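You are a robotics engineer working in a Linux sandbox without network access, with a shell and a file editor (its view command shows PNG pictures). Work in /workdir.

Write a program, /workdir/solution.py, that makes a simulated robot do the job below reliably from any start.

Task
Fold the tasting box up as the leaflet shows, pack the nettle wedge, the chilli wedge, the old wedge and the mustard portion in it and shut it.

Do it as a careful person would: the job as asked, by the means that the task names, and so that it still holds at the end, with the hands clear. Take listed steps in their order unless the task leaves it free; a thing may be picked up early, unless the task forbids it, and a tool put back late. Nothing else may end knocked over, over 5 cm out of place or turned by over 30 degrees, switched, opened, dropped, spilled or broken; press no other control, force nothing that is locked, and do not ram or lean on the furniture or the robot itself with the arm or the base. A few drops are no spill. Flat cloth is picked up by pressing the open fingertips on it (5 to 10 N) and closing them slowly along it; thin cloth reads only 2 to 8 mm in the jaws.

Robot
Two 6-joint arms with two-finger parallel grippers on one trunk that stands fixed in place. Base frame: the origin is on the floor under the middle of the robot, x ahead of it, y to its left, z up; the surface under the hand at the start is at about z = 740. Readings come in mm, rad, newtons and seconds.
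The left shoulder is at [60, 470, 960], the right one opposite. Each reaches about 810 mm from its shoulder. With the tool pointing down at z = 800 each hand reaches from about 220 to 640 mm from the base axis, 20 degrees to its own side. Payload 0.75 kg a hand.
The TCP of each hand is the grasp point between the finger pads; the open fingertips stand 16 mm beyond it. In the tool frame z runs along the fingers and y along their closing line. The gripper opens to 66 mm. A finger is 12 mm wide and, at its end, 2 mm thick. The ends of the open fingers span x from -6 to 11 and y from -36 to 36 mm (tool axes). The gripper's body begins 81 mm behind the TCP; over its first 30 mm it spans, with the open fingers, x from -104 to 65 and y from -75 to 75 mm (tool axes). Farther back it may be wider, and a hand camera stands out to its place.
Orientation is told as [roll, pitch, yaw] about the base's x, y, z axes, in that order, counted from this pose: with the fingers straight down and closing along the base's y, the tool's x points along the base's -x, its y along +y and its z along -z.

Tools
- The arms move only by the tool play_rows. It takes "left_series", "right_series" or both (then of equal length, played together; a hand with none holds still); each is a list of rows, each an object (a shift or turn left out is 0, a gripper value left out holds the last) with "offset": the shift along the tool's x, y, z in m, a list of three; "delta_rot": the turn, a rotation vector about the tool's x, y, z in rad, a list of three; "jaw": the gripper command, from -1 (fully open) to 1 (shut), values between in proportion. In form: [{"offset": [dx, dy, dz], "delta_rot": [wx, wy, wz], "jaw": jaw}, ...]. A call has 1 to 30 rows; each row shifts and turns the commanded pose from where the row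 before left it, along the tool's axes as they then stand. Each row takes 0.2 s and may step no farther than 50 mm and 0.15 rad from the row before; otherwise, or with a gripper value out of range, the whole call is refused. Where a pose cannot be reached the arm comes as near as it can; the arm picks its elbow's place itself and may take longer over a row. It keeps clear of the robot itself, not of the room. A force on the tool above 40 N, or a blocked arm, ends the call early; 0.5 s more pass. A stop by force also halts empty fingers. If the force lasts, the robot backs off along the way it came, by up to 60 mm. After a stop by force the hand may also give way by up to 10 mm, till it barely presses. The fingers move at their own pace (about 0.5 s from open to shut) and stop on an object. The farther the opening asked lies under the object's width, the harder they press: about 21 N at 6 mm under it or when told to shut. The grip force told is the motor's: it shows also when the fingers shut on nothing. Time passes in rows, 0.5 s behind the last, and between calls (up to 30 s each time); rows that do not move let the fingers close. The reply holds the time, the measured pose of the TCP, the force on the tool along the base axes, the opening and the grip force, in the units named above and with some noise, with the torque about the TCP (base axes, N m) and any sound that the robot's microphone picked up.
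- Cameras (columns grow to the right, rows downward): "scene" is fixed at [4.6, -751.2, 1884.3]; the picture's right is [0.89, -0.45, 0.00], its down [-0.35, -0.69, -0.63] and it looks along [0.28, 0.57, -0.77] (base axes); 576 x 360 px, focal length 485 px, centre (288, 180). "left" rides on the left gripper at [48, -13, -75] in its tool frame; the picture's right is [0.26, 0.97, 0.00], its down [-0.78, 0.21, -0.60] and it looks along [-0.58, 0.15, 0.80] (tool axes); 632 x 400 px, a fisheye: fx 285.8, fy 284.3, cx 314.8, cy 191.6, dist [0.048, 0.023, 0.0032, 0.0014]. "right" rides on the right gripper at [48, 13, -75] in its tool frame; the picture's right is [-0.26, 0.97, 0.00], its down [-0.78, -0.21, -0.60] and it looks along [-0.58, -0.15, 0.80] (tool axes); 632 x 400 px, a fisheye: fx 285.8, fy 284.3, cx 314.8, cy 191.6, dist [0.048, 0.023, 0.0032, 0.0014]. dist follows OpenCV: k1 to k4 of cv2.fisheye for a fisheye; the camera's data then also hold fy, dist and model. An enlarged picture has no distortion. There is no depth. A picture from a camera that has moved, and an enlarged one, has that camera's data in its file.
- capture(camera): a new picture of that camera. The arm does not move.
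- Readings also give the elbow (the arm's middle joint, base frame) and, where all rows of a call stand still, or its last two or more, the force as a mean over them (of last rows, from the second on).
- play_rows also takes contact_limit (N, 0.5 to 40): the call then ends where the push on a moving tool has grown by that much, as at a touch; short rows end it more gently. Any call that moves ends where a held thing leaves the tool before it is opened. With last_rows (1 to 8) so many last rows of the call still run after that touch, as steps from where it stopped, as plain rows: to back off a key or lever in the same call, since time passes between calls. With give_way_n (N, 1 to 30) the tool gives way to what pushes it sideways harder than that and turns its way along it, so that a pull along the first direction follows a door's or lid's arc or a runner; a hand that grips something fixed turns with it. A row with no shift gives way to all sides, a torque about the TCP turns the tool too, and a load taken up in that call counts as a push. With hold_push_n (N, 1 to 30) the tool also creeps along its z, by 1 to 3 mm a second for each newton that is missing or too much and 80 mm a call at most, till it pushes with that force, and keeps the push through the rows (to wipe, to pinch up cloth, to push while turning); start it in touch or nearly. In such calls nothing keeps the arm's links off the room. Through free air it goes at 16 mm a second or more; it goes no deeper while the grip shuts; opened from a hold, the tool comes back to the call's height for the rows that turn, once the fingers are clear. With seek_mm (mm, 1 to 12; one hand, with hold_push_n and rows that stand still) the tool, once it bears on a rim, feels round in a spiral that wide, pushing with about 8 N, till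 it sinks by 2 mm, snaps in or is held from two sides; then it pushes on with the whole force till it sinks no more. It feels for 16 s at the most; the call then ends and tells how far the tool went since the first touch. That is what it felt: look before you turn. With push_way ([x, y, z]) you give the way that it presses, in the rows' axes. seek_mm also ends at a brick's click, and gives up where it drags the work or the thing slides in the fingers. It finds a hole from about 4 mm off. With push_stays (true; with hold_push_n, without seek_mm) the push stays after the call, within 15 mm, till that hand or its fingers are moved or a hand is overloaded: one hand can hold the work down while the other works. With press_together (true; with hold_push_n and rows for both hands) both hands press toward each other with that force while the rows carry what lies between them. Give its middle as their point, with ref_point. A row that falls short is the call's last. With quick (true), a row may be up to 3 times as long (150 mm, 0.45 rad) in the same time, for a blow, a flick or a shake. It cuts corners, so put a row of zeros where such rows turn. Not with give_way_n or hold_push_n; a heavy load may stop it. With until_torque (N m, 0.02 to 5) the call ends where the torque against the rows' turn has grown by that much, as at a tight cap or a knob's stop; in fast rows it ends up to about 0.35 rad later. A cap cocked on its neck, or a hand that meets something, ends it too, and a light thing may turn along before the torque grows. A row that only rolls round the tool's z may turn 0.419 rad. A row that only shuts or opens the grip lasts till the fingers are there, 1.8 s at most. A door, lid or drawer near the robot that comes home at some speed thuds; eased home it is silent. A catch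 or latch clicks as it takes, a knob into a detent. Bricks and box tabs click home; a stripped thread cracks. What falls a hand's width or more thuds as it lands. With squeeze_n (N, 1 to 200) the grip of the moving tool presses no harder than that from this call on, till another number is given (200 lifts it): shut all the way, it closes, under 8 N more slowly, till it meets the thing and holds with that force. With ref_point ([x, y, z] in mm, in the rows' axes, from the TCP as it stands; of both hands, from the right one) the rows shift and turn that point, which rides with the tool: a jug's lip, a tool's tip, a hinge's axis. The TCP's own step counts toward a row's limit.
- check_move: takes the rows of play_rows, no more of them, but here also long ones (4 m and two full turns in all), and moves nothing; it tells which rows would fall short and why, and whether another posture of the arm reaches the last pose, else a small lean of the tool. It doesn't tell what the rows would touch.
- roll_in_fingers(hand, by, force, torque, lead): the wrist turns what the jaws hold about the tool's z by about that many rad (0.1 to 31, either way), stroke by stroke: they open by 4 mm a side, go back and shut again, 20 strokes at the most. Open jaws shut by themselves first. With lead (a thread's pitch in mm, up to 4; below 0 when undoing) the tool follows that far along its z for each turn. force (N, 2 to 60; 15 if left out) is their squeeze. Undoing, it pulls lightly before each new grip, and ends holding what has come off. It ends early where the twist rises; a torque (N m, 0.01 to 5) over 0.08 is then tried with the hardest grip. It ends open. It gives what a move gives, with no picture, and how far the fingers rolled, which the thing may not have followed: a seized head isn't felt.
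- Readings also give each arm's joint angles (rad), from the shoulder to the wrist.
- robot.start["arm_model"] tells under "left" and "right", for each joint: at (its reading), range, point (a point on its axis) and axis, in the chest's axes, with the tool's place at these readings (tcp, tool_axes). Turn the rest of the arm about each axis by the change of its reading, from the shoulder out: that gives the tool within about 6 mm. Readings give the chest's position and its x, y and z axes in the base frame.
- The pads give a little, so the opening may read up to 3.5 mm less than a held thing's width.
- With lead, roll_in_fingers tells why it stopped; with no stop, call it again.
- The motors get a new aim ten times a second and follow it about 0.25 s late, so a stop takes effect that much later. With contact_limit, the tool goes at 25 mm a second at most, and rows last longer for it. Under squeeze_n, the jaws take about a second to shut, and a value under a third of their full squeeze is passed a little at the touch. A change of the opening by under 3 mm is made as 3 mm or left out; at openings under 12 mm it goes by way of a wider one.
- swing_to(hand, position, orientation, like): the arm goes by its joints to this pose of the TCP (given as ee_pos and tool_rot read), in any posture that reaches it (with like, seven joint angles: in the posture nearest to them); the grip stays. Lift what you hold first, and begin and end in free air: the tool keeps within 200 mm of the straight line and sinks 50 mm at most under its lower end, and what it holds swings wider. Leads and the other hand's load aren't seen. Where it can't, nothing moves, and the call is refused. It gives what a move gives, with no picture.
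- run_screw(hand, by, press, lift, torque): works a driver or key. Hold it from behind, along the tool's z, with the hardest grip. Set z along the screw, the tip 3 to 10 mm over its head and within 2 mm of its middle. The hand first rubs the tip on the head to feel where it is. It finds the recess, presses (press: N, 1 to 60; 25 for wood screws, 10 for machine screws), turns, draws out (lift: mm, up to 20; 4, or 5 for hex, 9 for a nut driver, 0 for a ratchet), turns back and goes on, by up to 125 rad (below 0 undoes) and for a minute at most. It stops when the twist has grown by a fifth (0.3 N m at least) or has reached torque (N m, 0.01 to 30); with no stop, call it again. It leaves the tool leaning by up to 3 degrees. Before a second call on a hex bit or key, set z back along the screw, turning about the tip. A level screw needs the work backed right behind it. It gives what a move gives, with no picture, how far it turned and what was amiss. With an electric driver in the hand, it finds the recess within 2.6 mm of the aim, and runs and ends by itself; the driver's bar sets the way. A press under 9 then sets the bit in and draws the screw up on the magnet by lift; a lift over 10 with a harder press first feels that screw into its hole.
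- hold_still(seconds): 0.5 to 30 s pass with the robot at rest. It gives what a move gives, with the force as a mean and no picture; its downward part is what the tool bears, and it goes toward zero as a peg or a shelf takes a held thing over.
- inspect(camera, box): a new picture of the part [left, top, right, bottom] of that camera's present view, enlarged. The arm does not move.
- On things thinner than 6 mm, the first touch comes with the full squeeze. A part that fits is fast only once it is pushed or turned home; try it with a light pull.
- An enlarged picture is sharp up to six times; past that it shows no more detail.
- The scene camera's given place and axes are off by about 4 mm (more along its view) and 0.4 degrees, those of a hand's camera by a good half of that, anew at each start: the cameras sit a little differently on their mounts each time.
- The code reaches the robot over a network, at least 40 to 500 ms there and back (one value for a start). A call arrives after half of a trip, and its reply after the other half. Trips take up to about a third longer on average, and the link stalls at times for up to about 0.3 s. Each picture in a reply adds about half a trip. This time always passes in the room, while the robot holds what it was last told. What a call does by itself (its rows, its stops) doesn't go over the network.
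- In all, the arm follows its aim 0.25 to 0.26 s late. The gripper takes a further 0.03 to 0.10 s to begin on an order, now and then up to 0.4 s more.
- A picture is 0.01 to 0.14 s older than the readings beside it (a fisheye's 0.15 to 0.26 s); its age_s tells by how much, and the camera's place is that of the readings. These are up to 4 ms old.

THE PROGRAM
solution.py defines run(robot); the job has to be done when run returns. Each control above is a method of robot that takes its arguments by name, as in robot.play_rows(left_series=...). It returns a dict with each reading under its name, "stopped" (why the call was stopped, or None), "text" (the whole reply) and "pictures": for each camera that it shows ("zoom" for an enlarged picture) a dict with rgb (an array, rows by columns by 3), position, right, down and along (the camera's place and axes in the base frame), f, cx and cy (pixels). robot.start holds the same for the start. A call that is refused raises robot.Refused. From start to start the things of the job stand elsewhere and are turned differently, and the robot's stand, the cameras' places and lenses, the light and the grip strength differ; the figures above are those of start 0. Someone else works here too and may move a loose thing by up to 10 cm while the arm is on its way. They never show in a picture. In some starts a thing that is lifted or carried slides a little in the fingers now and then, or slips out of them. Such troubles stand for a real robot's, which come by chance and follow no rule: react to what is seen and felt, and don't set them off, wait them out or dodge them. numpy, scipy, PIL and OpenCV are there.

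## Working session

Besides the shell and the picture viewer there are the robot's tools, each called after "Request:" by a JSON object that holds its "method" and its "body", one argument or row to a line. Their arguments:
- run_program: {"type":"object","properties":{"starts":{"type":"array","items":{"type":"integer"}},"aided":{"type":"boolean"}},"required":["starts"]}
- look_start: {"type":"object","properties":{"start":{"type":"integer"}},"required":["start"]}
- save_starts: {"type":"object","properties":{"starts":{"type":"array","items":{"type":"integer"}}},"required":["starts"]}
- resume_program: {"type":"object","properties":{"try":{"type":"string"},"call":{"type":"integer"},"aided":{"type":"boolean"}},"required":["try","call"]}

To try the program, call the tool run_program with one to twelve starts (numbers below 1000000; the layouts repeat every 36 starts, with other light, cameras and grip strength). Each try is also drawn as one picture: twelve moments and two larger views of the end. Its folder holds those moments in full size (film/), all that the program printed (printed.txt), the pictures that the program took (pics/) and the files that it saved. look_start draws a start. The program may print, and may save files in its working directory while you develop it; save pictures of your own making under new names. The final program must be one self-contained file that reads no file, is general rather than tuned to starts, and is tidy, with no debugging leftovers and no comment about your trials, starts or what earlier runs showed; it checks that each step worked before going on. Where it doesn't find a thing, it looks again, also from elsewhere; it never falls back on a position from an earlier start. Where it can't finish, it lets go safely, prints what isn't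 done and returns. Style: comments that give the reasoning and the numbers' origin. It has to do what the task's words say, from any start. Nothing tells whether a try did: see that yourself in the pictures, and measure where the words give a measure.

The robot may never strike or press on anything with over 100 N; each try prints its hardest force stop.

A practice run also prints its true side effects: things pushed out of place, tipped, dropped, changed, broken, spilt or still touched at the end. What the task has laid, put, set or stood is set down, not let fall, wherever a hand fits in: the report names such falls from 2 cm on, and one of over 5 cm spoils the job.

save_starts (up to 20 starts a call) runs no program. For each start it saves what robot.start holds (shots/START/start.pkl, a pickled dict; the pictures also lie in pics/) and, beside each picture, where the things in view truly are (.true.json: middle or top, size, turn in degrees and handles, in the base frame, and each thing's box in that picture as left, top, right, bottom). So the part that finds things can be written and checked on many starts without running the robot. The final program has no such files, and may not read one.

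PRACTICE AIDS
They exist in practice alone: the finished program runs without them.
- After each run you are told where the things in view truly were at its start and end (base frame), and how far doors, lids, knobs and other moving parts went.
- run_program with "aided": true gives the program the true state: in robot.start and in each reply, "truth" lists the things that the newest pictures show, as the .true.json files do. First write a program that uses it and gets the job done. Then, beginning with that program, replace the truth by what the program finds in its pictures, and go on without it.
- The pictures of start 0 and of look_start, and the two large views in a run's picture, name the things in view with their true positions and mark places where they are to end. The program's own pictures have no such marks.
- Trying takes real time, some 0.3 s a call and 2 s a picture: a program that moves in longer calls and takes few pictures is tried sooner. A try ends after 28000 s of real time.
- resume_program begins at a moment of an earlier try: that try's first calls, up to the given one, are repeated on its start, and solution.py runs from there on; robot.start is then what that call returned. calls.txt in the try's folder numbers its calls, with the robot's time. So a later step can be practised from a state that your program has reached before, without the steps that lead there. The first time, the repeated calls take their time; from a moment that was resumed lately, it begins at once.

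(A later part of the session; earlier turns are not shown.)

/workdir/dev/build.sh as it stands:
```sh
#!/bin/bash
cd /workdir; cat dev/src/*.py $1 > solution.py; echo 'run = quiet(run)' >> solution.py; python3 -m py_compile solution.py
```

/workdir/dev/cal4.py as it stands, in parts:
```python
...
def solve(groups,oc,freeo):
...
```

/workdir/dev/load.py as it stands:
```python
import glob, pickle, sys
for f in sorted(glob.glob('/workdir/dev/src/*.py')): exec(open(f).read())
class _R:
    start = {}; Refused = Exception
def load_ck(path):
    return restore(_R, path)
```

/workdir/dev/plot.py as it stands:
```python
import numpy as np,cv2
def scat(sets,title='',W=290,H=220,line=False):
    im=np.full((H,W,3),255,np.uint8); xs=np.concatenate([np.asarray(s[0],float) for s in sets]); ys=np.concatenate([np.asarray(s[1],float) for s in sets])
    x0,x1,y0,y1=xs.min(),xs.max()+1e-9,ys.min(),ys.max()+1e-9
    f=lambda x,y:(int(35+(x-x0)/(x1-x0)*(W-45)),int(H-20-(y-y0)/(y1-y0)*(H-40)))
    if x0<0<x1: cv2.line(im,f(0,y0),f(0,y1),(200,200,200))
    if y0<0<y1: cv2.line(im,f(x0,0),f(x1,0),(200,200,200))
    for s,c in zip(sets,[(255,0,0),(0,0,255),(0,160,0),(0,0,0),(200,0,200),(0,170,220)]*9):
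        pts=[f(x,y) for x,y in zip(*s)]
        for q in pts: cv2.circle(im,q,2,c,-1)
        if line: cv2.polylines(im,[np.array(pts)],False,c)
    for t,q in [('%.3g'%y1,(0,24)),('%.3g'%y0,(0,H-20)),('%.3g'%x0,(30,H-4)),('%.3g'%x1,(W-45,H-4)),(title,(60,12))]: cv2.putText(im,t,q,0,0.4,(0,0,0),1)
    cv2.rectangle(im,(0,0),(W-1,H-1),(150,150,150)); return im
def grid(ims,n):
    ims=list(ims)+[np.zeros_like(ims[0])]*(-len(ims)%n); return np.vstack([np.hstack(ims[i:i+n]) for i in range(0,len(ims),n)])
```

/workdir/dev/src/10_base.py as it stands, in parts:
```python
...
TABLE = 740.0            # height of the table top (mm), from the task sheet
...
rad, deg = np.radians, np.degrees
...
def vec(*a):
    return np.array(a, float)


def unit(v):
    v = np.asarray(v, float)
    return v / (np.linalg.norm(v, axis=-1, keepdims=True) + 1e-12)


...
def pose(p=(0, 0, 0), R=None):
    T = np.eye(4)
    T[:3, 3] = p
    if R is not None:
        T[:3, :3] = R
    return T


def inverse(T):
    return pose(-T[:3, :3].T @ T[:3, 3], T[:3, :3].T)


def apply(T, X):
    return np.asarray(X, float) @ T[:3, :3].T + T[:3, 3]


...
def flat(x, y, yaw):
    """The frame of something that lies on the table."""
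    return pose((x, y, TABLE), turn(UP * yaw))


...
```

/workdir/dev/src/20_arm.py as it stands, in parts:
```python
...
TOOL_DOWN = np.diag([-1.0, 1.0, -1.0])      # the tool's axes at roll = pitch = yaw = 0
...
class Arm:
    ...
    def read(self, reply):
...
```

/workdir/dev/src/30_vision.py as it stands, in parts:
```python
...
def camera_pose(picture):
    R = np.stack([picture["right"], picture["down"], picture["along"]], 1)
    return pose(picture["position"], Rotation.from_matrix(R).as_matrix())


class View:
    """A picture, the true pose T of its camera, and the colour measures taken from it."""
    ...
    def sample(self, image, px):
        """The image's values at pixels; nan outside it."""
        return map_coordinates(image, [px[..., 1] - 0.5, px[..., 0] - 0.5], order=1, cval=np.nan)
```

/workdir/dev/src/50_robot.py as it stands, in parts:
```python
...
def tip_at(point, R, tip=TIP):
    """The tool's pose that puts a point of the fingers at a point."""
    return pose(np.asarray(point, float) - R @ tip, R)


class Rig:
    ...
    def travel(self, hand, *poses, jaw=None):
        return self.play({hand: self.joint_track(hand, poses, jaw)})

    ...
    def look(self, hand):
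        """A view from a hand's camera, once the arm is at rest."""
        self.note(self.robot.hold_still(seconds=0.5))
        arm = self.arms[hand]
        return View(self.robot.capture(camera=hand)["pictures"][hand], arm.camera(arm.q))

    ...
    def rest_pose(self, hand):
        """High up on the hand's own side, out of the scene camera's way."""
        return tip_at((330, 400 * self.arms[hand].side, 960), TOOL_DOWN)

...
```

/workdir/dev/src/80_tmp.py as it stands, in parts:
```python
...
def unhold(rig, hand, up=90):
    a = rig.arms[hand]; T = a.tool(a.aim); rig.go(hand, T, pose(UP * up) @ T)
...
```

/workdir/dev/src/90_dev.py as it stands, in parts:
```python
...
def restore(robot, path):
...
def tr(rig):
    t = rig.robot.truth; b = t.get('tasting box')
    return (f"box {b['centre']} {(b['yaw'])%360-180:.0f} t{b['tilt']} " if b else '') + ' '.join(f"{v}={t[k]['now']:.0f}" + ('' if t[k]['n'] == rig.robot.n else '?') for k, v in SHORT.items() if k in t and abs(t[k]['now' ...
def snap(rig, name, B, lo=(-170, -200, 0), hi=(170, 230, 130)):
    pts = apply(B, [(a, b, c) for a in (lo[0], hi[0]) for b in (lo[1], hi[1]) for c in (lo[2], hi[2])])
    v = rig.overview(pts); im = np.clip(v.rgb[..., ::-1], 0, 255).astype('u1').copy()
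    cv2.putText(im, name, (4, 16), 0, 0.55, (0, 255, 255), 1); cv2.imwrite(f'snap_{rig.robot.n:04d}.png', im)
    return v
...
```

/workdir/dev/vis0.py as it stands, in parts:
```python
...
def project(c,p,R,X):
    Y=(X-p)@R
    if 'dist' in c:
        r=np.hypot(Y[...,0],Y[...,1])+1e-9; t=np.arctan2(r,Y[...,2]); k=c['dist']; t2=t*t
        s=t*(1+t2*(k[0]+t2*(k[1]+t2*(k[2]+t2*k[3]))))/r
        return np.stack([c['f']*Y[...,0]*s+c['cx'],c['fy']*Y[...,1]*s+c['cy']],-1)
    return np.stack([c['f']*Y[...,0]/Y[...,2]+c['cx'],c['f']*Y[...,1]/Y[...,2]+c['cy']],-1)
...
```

```bash
cd /workdir; cat > dev/col1.py <<'E'
exec(open('/workdir/dev/load.py').read())
A = pickle.load(open('/workdir/dev/alltruth.pkl','rb'))
np.set_printoptions(precision=3)
for s in range(36):
    st_ = pickle.load(open(f'/workdir/shots/{s}/start.pkl','rb')); b = A[s]['tasting box']; B = flat(*b['centre'][:2], rad(b['yaw']-180)); out = []
    for cam in ('scene','left','right'):
        p = st_['pictures'][cam]; v = View(p, camera_pose(p))
        g = np.array([(u, w, 2.8) for u in np.arange(-70, 71, 10) for w in np.arange(-330, 170, 10)], float)
        t = np.array([(u, w, 0) for u in (-175,175,-190,190) for w in np.arange(-400, 240, 10)], float)
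        r = []
        for P in (g, t):
            px = v.project(apply(B, P)); c = np.stack([v.sample(v.rgb[..., k], px) for k in range(3)], 1); c = c[np.isfinite(c).all(1)]
            c = c[c.sum(1) >= np.median(c.sum(1))]
            if P is t: c = c[(c[:,1]-c[:,0]) >= np.median(c[:,1]-c[:,0])]
            m = np.median(c, 0) if len(c) else np.zeros(3); r.append(f'{m[0]:3.0f},{m[1]:3.0f},{m[2]:3.0f} {(m[0]-m[1])/(m.sum()+30):+.3f}')
        out.append(' '.join(r))
    print(f'{s:2d}', ' | '.join(out))
E
python3 dev/col1.py 2>/dev/null
```

```text
 0 168,142, 98 +0.060 103,131,100 -0.077 | 171,151,110 +0.044 103,137,107 -0.090 | 197,175,128 +0.042 115,155,122 -0.096
 1 174,152,118 +0.045 116,154,133 -0.088 | 198,167,126 +0.060 131,164,135 -0.072 | 195,168,128 +0.052 122,159,131 -0.082
 2 153,127, 86 +0.064  96,123, 92 -0.079 | 195,169,121 +0.050 154,190,159 -0.068 | 209,184,130 +0.045 123,163,125 -0.089
 3 153,136,105 +0.040 102,137,119 -0.090 | 200,174,129 +0.048 112,149,119 -0.090 | 164,147,112 +0.038  99,134,113 -0.094
 4 167,139, 96 +0.067 100,128, 98 -0.077 | 172,142, 99 +0.068 108,136,104 -0.076 | 191,160,116 +0.062 109,135,110 -0.068
 5 137,122, 89 +0.041  85,114, 91 -0.092 | 213,190,144 +0.039 138,179,149 -0.083 | 220,189,138 +0.055 141,177,140 -0.075
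 6 183,160,118 +0.046 122,160,132 -0.085 | 164,154,124 +0.022 103,148,132 -0.109 | 206,179,138 +0.049 132,175,148 -0.088
 7 201,163,112 +0.075 121,149,112 -0.069 | 233,197,143 +0.059 147,186,154 -0.076 | 226,191,135 +0.061 152,192,152 -0.076
 8 157,145,113 +0.026  98,140,119 -0.108 | 176,160,126 +0.032 107,149,128 -0.101 | 158,145,114 +0.029  99,138,119 -0.101
 9 151,130, 93 +0.051 101,138,110 -0.096 | 198,167,117 +0.061 140,175,140 -0.072 | 171,150,109 +0.045 117,157,127 -0.094
10 163,147,111 +0.035  99,136,113 -0.098 | 190,167,128 +0.044 108,147,121 -0.095 | 214,188,148 +0.045 126,171,142 -0.095
11 162,139,105 +0.054  91,117, 95 -0.076 | 186,155,115 +0.063 106,131,107 -0.069 | 167,141,106 +0.058 105,130,110 -0.068
12 173,152,110 +0.045 111,148,117 -0.092 | 189,161,116 +0.057 151,180,148 -0.058 | 211,181,130 +0.054 143,181,143 -0.077
13 150,131, 98 +0.046  95,126,105 -0.087 | 194,175,134 +0.035 110,152,125 -0.099 | 180,157,120 +0.047 115,153,132 -0.088
14 171,152,115 +0.040 108,143,119 -0.086 | 229,203,153 +0.042 137,181,147 -0.088 | 189,196,166 -0.013 106,170,156 -0.139
15 161,146,113 +0.033 103,144,123 -0.103 | 165,149,115 +0.034 113,159,137 -0.104 | 177,157,124 +0.041 124,160,141 -0.079
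16 173,147,109 +0.058 107,142,116 -0.088 | 193,179,139 +0.026 141,190,175 -0.090 | 184,153,111 +0.066 114,145,115 -0.076
17 205,154,103 +0.105 125,141,103 -0.039 | 196,169,125 +0.052 118,151,124 -0.079 | 228,198,148 +0.050 148,189,154 -0.078
18 170,150,113 +0.045 106,142,117 -0.090 | 227,197,153 +0.049 133,174,144 -0.085 | 197,178,138 +0.035 133,177,152 -0.091
19 165,149,112 +0.035 106,145,122 -0.097 | 172,149,111 +0.049 105,140,112 -0.091 | 178,153,113 +0.053 103,137,109 -0.088
20 151,130, 92 +0.053  97,130,101 -0.092 | 224,197,144 +0.046  97,126, 97 -0.083 | 206,184,137 +0.040 134,176,143 -0.087
21 171,140, 99 +0.070 107,133,105 -0.070 | 185,153,111 +0.066 119,145,117 -0.064 | 188,162,118 +0.053 118,154,123 -0.085
22 180,153,109 +0.057 108,140,108 -0.084 | 212,178,129 +0.062 130,162,128 -0.070 | 226,189,136 +0.063 137,173,137 -0.075
23 169,144, 97 +0.056 105,136,101 -0.083 | 187,167,120 +0.039 112,155,119 -0.103 | 175,150,106 +0.054 105,140,106 -0.091
24 214,180,127 +0.062 137,168,129 -0.066 | 220,187,134 +0.056 121,152,119 -0.075 | 224,211,161 +0.022 156,207,174 -0.090
25 195,174,134 +0.040 125,167,141 -0.090 | 214,205,167 +0.016 138,190,171 -0.100 | 210,183,142 +0.047 132,171,145 -0.081
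26 195,167,122 +0.054 119,159,131 -0.091 | 182,157,116 +0.051 100,132,109 -0.086 | 181,156,118 +0.052 122,161,145 -0.085
27 184,159,115 +0.051 118,153,122 -0.084 | 208,175,129 +0.060 123,158,122 -0.079 | 178,150,111 +0.060 125,157,130 -0.073
28 153,134, 98 +0.046  95,127,102 -0.090 | 171,148,110 +0.051 107,139,114 -0.082 | 218,182,133 +0.063 136,171,137 -0.074
29 164,137, 97 +0.062 114,152,121 -0.092 | 168,160,119 +0.017 128,188,167 -0.117 | 164,134, 89 +0.073 114,147,116 -0.080
30 168,142,103 +0.059 103,134,107 -0.084 | 211,179,133 +0.059 125,160,128 -0.078 | 192,165,123 +0.053 122,158,131 -0.082
31 169,141,101 +0.063  94,120, 94 -0.078 | 194,166,124 +0.054 123,163,132 -0.087 | 181,160,121 +0.042 101,138,112 -0.096
32 169,149,106 +0.044 115,150,119 -0.085 | 165,144,103 +0.047 103,136,108 -0.087 | 196,178,132 +0.032 122,168,137 -0.100
33 164,137,100 +0.063 104,132,107 -0.076 | 175,153,115 +0.046 100,134,109 -0.093 | 196,170,126 +0.050 127,166,138 -0.085
34 184,151,107 +0.070 133,165,136 -0.069 | 210,184,143 +0.046 114,149,126 -0.084 | 254,235,184 +0.028 193,239,212 -0.067
35 184,168,126 +0.033 119,161,135 -0.097 | 240,224,170 +0.023 157,214,178 -0.097 | 189,171,127 +0.035 125,168,136 -0.093
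```

```bash
cd /workdir; cat > dev/exp/e31.py <<'E'
def watch_pose(rig, hand, eye, target, B):
    """camera at eye looking at target; picture's down as near as can be to the way away from the shoulder"""
    arm = rig.arms[hand]; eye, target = apply(B, eye), apply(B, target); z = unit(target - eye)
    best = None
    for a in rad(np.arange(0, 360, 15)):
        x = unit(np.cross(vec(np.cos(a), np.sin(a), 0), z)); T = pose(eye, np.stack([x, np.cross(z, x), z], 1)) @ inverse(arm.mount)
        q = arm.solve(T)
        if q is None: continue
        cost = abs(q[3]) + abs(q[5]) * 0.5 + abs(q[4] - 1.2) + 3 * max(0, 0.8 - q[2])
        if best is None or cost < best[0]: best = (cost, T, q)
    return best[1]
def keep(rig, name, views):
    pickle.dump(dict(views=[(v.lens, v.T, np.clip(v.rgb, 0, 255).astype('u1')) for v in views], truth=rig.robot.truth), open(f'views_{name}.pkl', 'wb'))
def run(robot):
    rig, ex = restore(robot, '/workdir/runs/053_start33/ck_front.pkl'); B = ex['B']
    unhold(rig, 'right', 140); views = []
    rig.travel('left', rig.rest_pose('left'), jaw=66)
    for eye, target in (((0, -60, 260), (0, -20, 0)), ((-60, -160, 240), (0, -20, 0)), ((0, -240, 260), (0, -220, 0))):
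        rig.travel('right', watch_pose(rig, 'right', eye, target, B), jaw=66); views.append(rig.look('right')); print(deg(rig.arms['right'].q))
    rig.travel('right', tip_at((230, -640, 900), TOOL_DOWN))
    views.append(snap(rig, 'scene', B, (-150, -390, 0), (150, 150, 60)))
    for eye, target in (((0, 60, 260), (0, 20, 0)), ((-40, 170, 220), (0, 20, 0))):
        rig.travel('left', watch_pose(rig, 'left', eye, target, B), jaw=66); views.append(rig.look('left')); print(deg(rig.arms['left'].q))
    for i, v in enumerate(views): cv2.imwrite(f'snap_9{i}.png', v.rgb[..., ::-1])
    keep(rig, 'front', views); print(tr(rig))
E
dev/build.sh dev/exp/e31.py
```

```text
(no output)
```

Request:
{"method": "resume_program", "body": {
  "try": "053_start33",
  "call": 355,
  "aided": true
}}

```text
start 33: the program ran to its end; ended at 760 s after 19 calls; force stops 0; side effects: none; picture: runs/060_start33/film.png
truly, at the start (base frame, mm): tasting box middle [382.0, 36.0, 741.0], turned 179.0 degrees; nettle wedge middle [610.0, 443.0, 752.0], turned -72.0 degrees; tasting box inside top [381.0, 34.0, 743.0], turned 179.0 degrees; chilli wedge middle [277.0, 322.0, 752.0], turned -84.0 degrees; old wedge middle [648.0, -295.0, 752.0], turned 108.0 degrees; mustard portion middle [619.0, -426.0, 752.0], turned 146.0 degrees; tasting box wall top middle [385.0, 189.0, 741.0], turned to -0.0 degrees (shut 90.0, open 0.0); tasting box inner wall middle [386.0, 218.0, 741.0], turned to -0.0 degrees (shut 90.0, open 0.0); tasting box front wall middle [385.0, 159.0, 741.0], turned to -0.0 degrees (shut 90.0, open 0.0); tasting box right front ear middle [267.0, 161.0, 741.0], turned to -0.0 degrees (shut 90.0, open 0.0); tasting box left front ear middle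 [503.0, 156.0, 741.0], turned to -0.0 degrees (shut 90.0, open 0.0); tasting box right side middle [263.0, 39.0, 741.0], turned to 0.0 degrees (shut 90.0, open 0.0); tasting box left side middle [500.0, 33.0, 741.0], turned to 0.0 degrees (shut 90.0, open 0.0); tasting box right back ear middle [261.0, -84.0, 741.0], turned to 0.0 degrees (shut 90.0, open 0.0); tasting box back wall middle [378.0, -87.0, 741.0], turned to -0.0 degrees (shut 90.0, open 0.0); tasting box right lid wing middle [268.0, -206.0, 741.0], turned to 0.0 degrees (shut 90.0, open 0.0)
truly, at the end (base frame, mm): tasting box middle [422.0, 49.0, 742.0], turned 178.0 degrees; nettle wedge middle [610.0, 443.0, 752.0], turned -72.0 degrees; tasting box inside top [422.0, 48.0, 743.0], turned 178.0 degrees; chilli wedge middle [277.0, 322.0, 752.0], turned -84.0 degrees; old wedge middle [648.0, -295.0, 752.0], turned 108.0 degrees; mustard portion middle [619.0, -426.0, 752.0], turned 146.0 degrees; tasting box wall top middle [426.0, 143.0, 795.0], turned to 80.5 degrees (shut 90.0, open 0.0); tasting box front wall middle [426.0, 146.0, 768.0], turned to 89.5 degrees (shut 90.0, open 0.0); tasting box inner wall middle [425.0, 139.0, 770.0], turned to 98.6 degrees (shut 90.0, open 0.0); tasting box right side middle [331.0, 52.0, 768.0], turned to 90.3 degrees (shut 90.0, open 0.0); tasting box left side middle [514.0, 46.0, 768.0], turned to 90.0 degrees (shut 90.0, open 0.0); tasting box right back ear middle [357.0, -46.0, 768.0], turned to 81.2 degrees (shut 90.0, open 0.0); tasting box left back ear middle [481.0, -47.0, 768.0], turned to 87.5 degrees (shut 90.0, open 0.0); tasting box back wall middle [418.0, -74.0, 742.0], turned to 0.0 degrees (shut 90.0, open 0.0); pressing bar middle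 [435.0, -875.0, 746.0], turned -90.0 degrees; ring weight middle [515.0, -782.0, 750.0], turned -90.0 degrees
truly, parts that move: tasting box wall top turns from 90 (shut) to 0 (open) degrees: -0 at the start, -0 to 98.2 on the way, 80.5 at the end; tasting box inner wall turns from 90 (shut) to 0 (open) degrees: -0 at the start, -0 to 109.3 on the way, 98.6 at the end; tasting box front wall turns from 90 (shut) to 0 (open) degrees: -0 at the start, -0.1 to 90.5 on the way, 89.5 at the end; tasting box right front ear turns from 90 (shut) to 0 (open) degrees: -0 at the start, -51.7 to 148.4 on the way, 89.6 at the end; tasting box left front ear turns from 90 (shut) to 0 (open) degrees: -0 at the start, -74.9 to 151.8 on the way, 89.6 at the end; tasting box right side turns from 90 (shut) to 0 (open) degrees: 0 at the start, 0 to 152.7 on the way, 90.3 at the end; tasting box left side turns from 90 (shut) to 0 (open) degrees: 0 at the start, 0 to 159.8 on the way, 90 at the end; tasting box right back ear turns from 90 (shut) to 0 (open) degrees: 0 at the start, -51.6 to 149.9 on the way, 81.2 at the end
[ WARN:0@788.913] global loadsave.cpp:1063 imwrite_ Unsupported depth image for selected encoder is fallbacked to CV_8U.
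[-32.3  34.2  77.4 -45.4  69.9 -57.4]
[-42.4  25.2  87.3   2.7  67.9  47.5]
box [422.0, 49.0, 742.0] -2 t0 nS=90 fS=90 nFE=90 fFE=90 nBE=81 fBE=88 FW=90 WT=80 IW=99
```

```bash
cd /workdir; cat runs/060_start33/log.txt; python3 - <<'E'
import cv2,glob,numpy as np
exec(open('/workdir/dev/plot.py').read())
fs=sorted(glob.glob('/workdir/runs/060_start33/snap_9*.png'))
print([cv2.imread(f).shape for f in fs])
cv2.imwrite('/workdir/dev/v.png',grid([cv2.resize(cv2.imread(f),(632,400),interpolation=cv2.INTER_AREA) for f in fs],2))
E
```

```text
[41.3 45.7 57.  41.9 70.7 71.8]
[ 52.1  38.   62.   -2.   84.6 -21.9]
[ 37.1  48.1  47.9   3.4 117.2  -6. ]
[-32.3  34.2  77.4 -45.4  69.9 -57.4]
[-42.4  25.2  87.3   2.7  67.9  47.5]
box [422.0, 49.0, 742.0] -2 t0 nS=90 fS=90 nFE=90 fFE=90 nBE=81 fBE=88 FW=90 WT=80 IW=99
[(400, 632, 3), (400, 632, 3), (400, 632, 3), (360, 576, 3), (400, 632, 3), (400, 632, 3)]
```

View /workdir/dev/v.png

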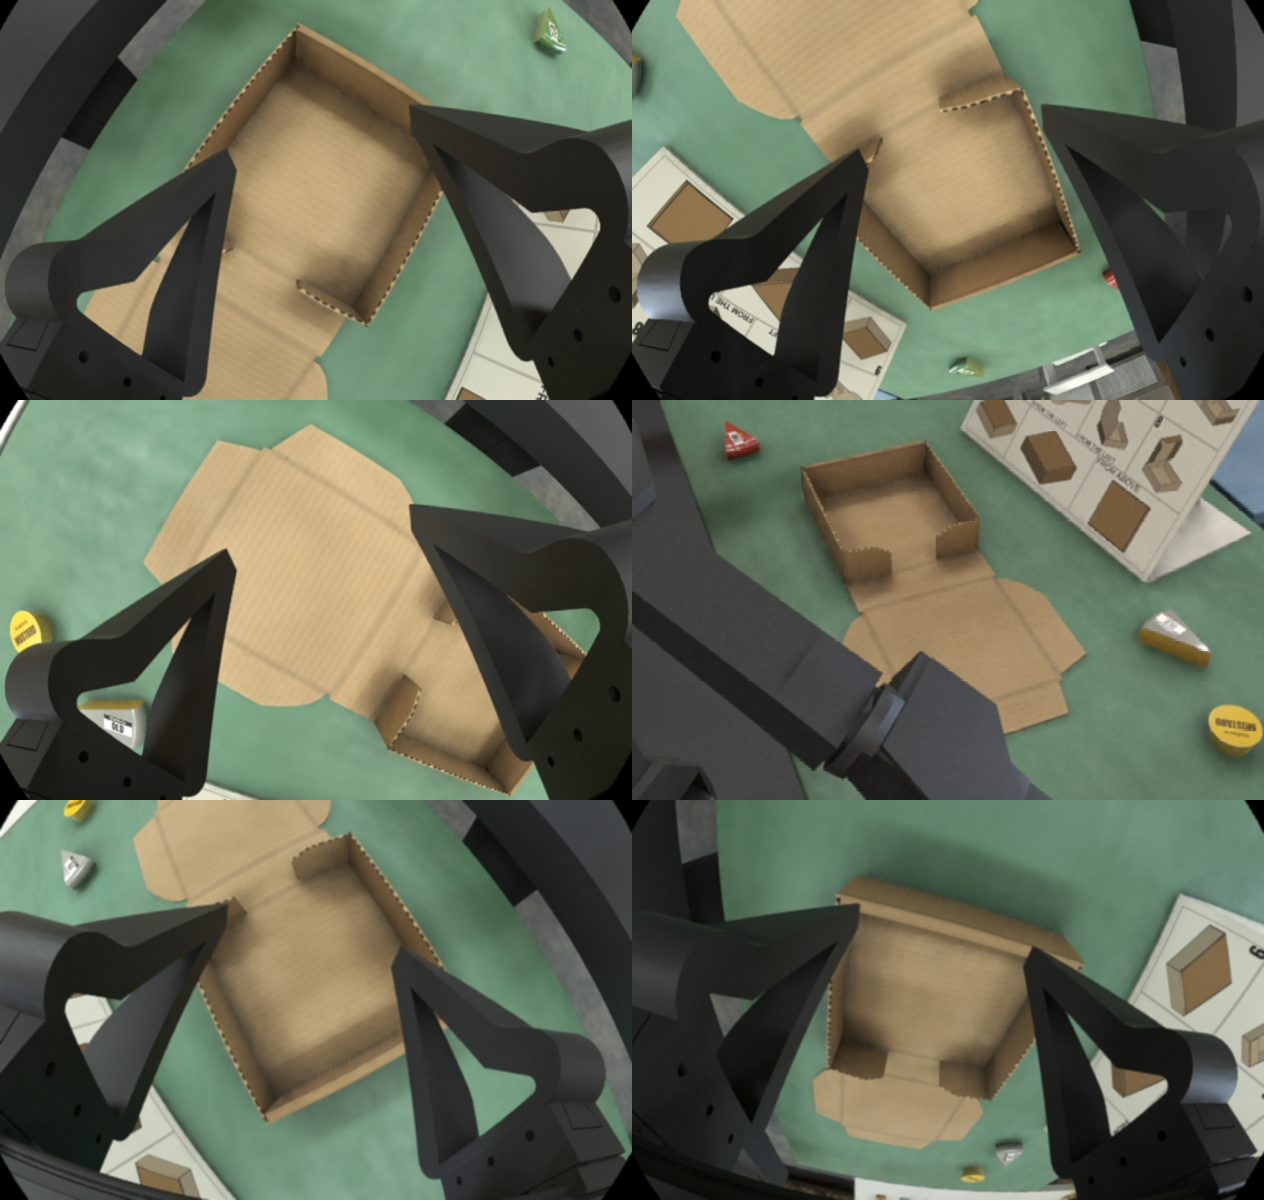

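```bash
cd /workdir; mkdir -p dev/old; cp -r dev/src dev/old/src_a; cat > dev/src/30_vision.py <<'E'


# ---------------------------------------------------------------------------------------------
# Pictures
# ---------------------------------------------------------------------------------------------

# Colours are told by log(red / green) and log(blue / green), which shade hardly changes. Each
# picture is balanced so that the table has its usual colour, the mean over many lights.
TABLE_HUE, CARD_HUE = vec(-0.27, -0.20), vec(0.13, -0.28)


def camera_pose(picture):
    R = np.stack([picture["right"], picture["down"], picture["along"]], 1)
    return pose(picture["position"], Rotation.from_matrix(R).as_matrix())


class View:
    """A picture, the true pose T of its camera, and the colour measures taken from it."""

    def __init__(self, picture, T):
        self.lens = {k: picture[k] for k in ("f", "fy", "cx", "cy", "dist") if k in picture}
        self.T = T
        self.rgb = cv2.GaussianBlur(picture["rgb"].astype(np.float32), (0, 0), 0.7)
        logs = np.log(self.rgb + 4)
        self.light = logs.mean(2)
        self.hue = logs[..., ::2] - logs[..., 1:2]
        # Where the table has to be, it is the greenest thing of any size.
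        hues = np.stack([self.on_table(self.hue[..., k], (300, 600), 560)[2].ravel() for k in (0, 1)], 1)
        lights = self.on_table(self.light, (300, 600), 560)[2].ravel()
        hues, lights = hues[lights > np.log(60)], lights[lights > np.log(60)]
        self.table_light = np.log(120)
        if len(hues) > 50:
            table = hues[:, 0] < np.percentile(hues[:, 0], 5) + 0.1
            cast = np.median(hues[table], 0) - TABLE_HUE
            if cast[0] < 0.22:
                self.hue, self.table_light = self.hue - cast, np.median(lights[table])
        # 0 on the table and 1 on card; nan on what is too dark to tell, like the robot itself.
        self.card = (self.hue[..., 0] - TABLE_HUE[0]) / (CARD_HUE[0] - TABLE_HUE[0])
        self.card[self.light < self.table_light - 1.35] = np.nan

    def project(self, X, T=None):
        T = self.T if T is None else T
        Y = (X - T[:3, 3]) @ T[:3, :3]
        lens = self.lens
        if lens.get("dist") is not None:
            r = np.hypot(Y[..., 0], Y[..., 1]) + 1e-9
            t = np.arctan2(r, Y[..., 2])
            s = t * np.polyval(np.r_[lens["dist"][::-1], 1], t * t) / r
        else:
            s = 1 / np.maximum(Y[..., 2], 1.0)
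        return np.stack([lens["f"] * Y[..., 0] * s + lens["cx"],
                         lens.get("fy", lens["f"]) * Y[..., 1] * s + lens["cy"]], -1)

    def sample(self, image, px):
        """The image's values at pixels; nan outside it."""
        return map_coordinates(image, [px[..., 1] - 0.5, px[..., 0] - 0.5], order=1, cval=np.nan)

    def on_table(self, image, depth=(100, 900), width=760, cell=4.0):
        """An image laid onto the table's plane: the cells' x and y, and the values."""
        x, y = np.meshgrid(np.arange(*depth, cell), np.arange(-width, width, cell), indexing="ij")
        return x, y, self.sample(image, self.project(np.stack([x, y, np.full_like(x, TABLE)], -1)))
E
cat > dev/col2.py <<'E'
exec(open('/workdir/dev/load.py').read())
exec(open('/workdir/dev/plot.py').read())
D = pickle.load(open('/workdir/runs/060_start33/views_front.pkl','rb'))
ims=[]
vs=[View(dict(l, rgb=im), T) for l,T,im in D['views']][:4:3]
for s,c in ((14,'right'),(17,'scene'),(34,'right'),(8,'scene')):
    p = pickle.load(open(f'/workdir/shots/{s}/start.pkl','rb'))['pictures'][c]; vs.append(View(p, camera_pose(p)))
for v in vs:
    a=np.clip(np.nan_to_num(v.card,nan=-9)*128+40,0,255).astype('u1'); a=cv2.applyColorMap(a,cv2.COLORMAP_TURBO); a[np.isnan(v.card)]=0
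    b=np.clip((v.hue[...,1]+0.8)*220,0,255).astype('u1'); b=cv2.applyColorMap(b,cv2.COLORMAP_TURBO)
    ims+= [cv2.resize(x,(420,265),interpolation=cv2.INTER_AREA) for x in (v.rgb[...,::-1].astype('u1'),a,b)]
cv2.imwrite('/workdir/dev/v.png',grid(ims,3))
E
python3 dev/col2.py
```

```text
(no output)
```

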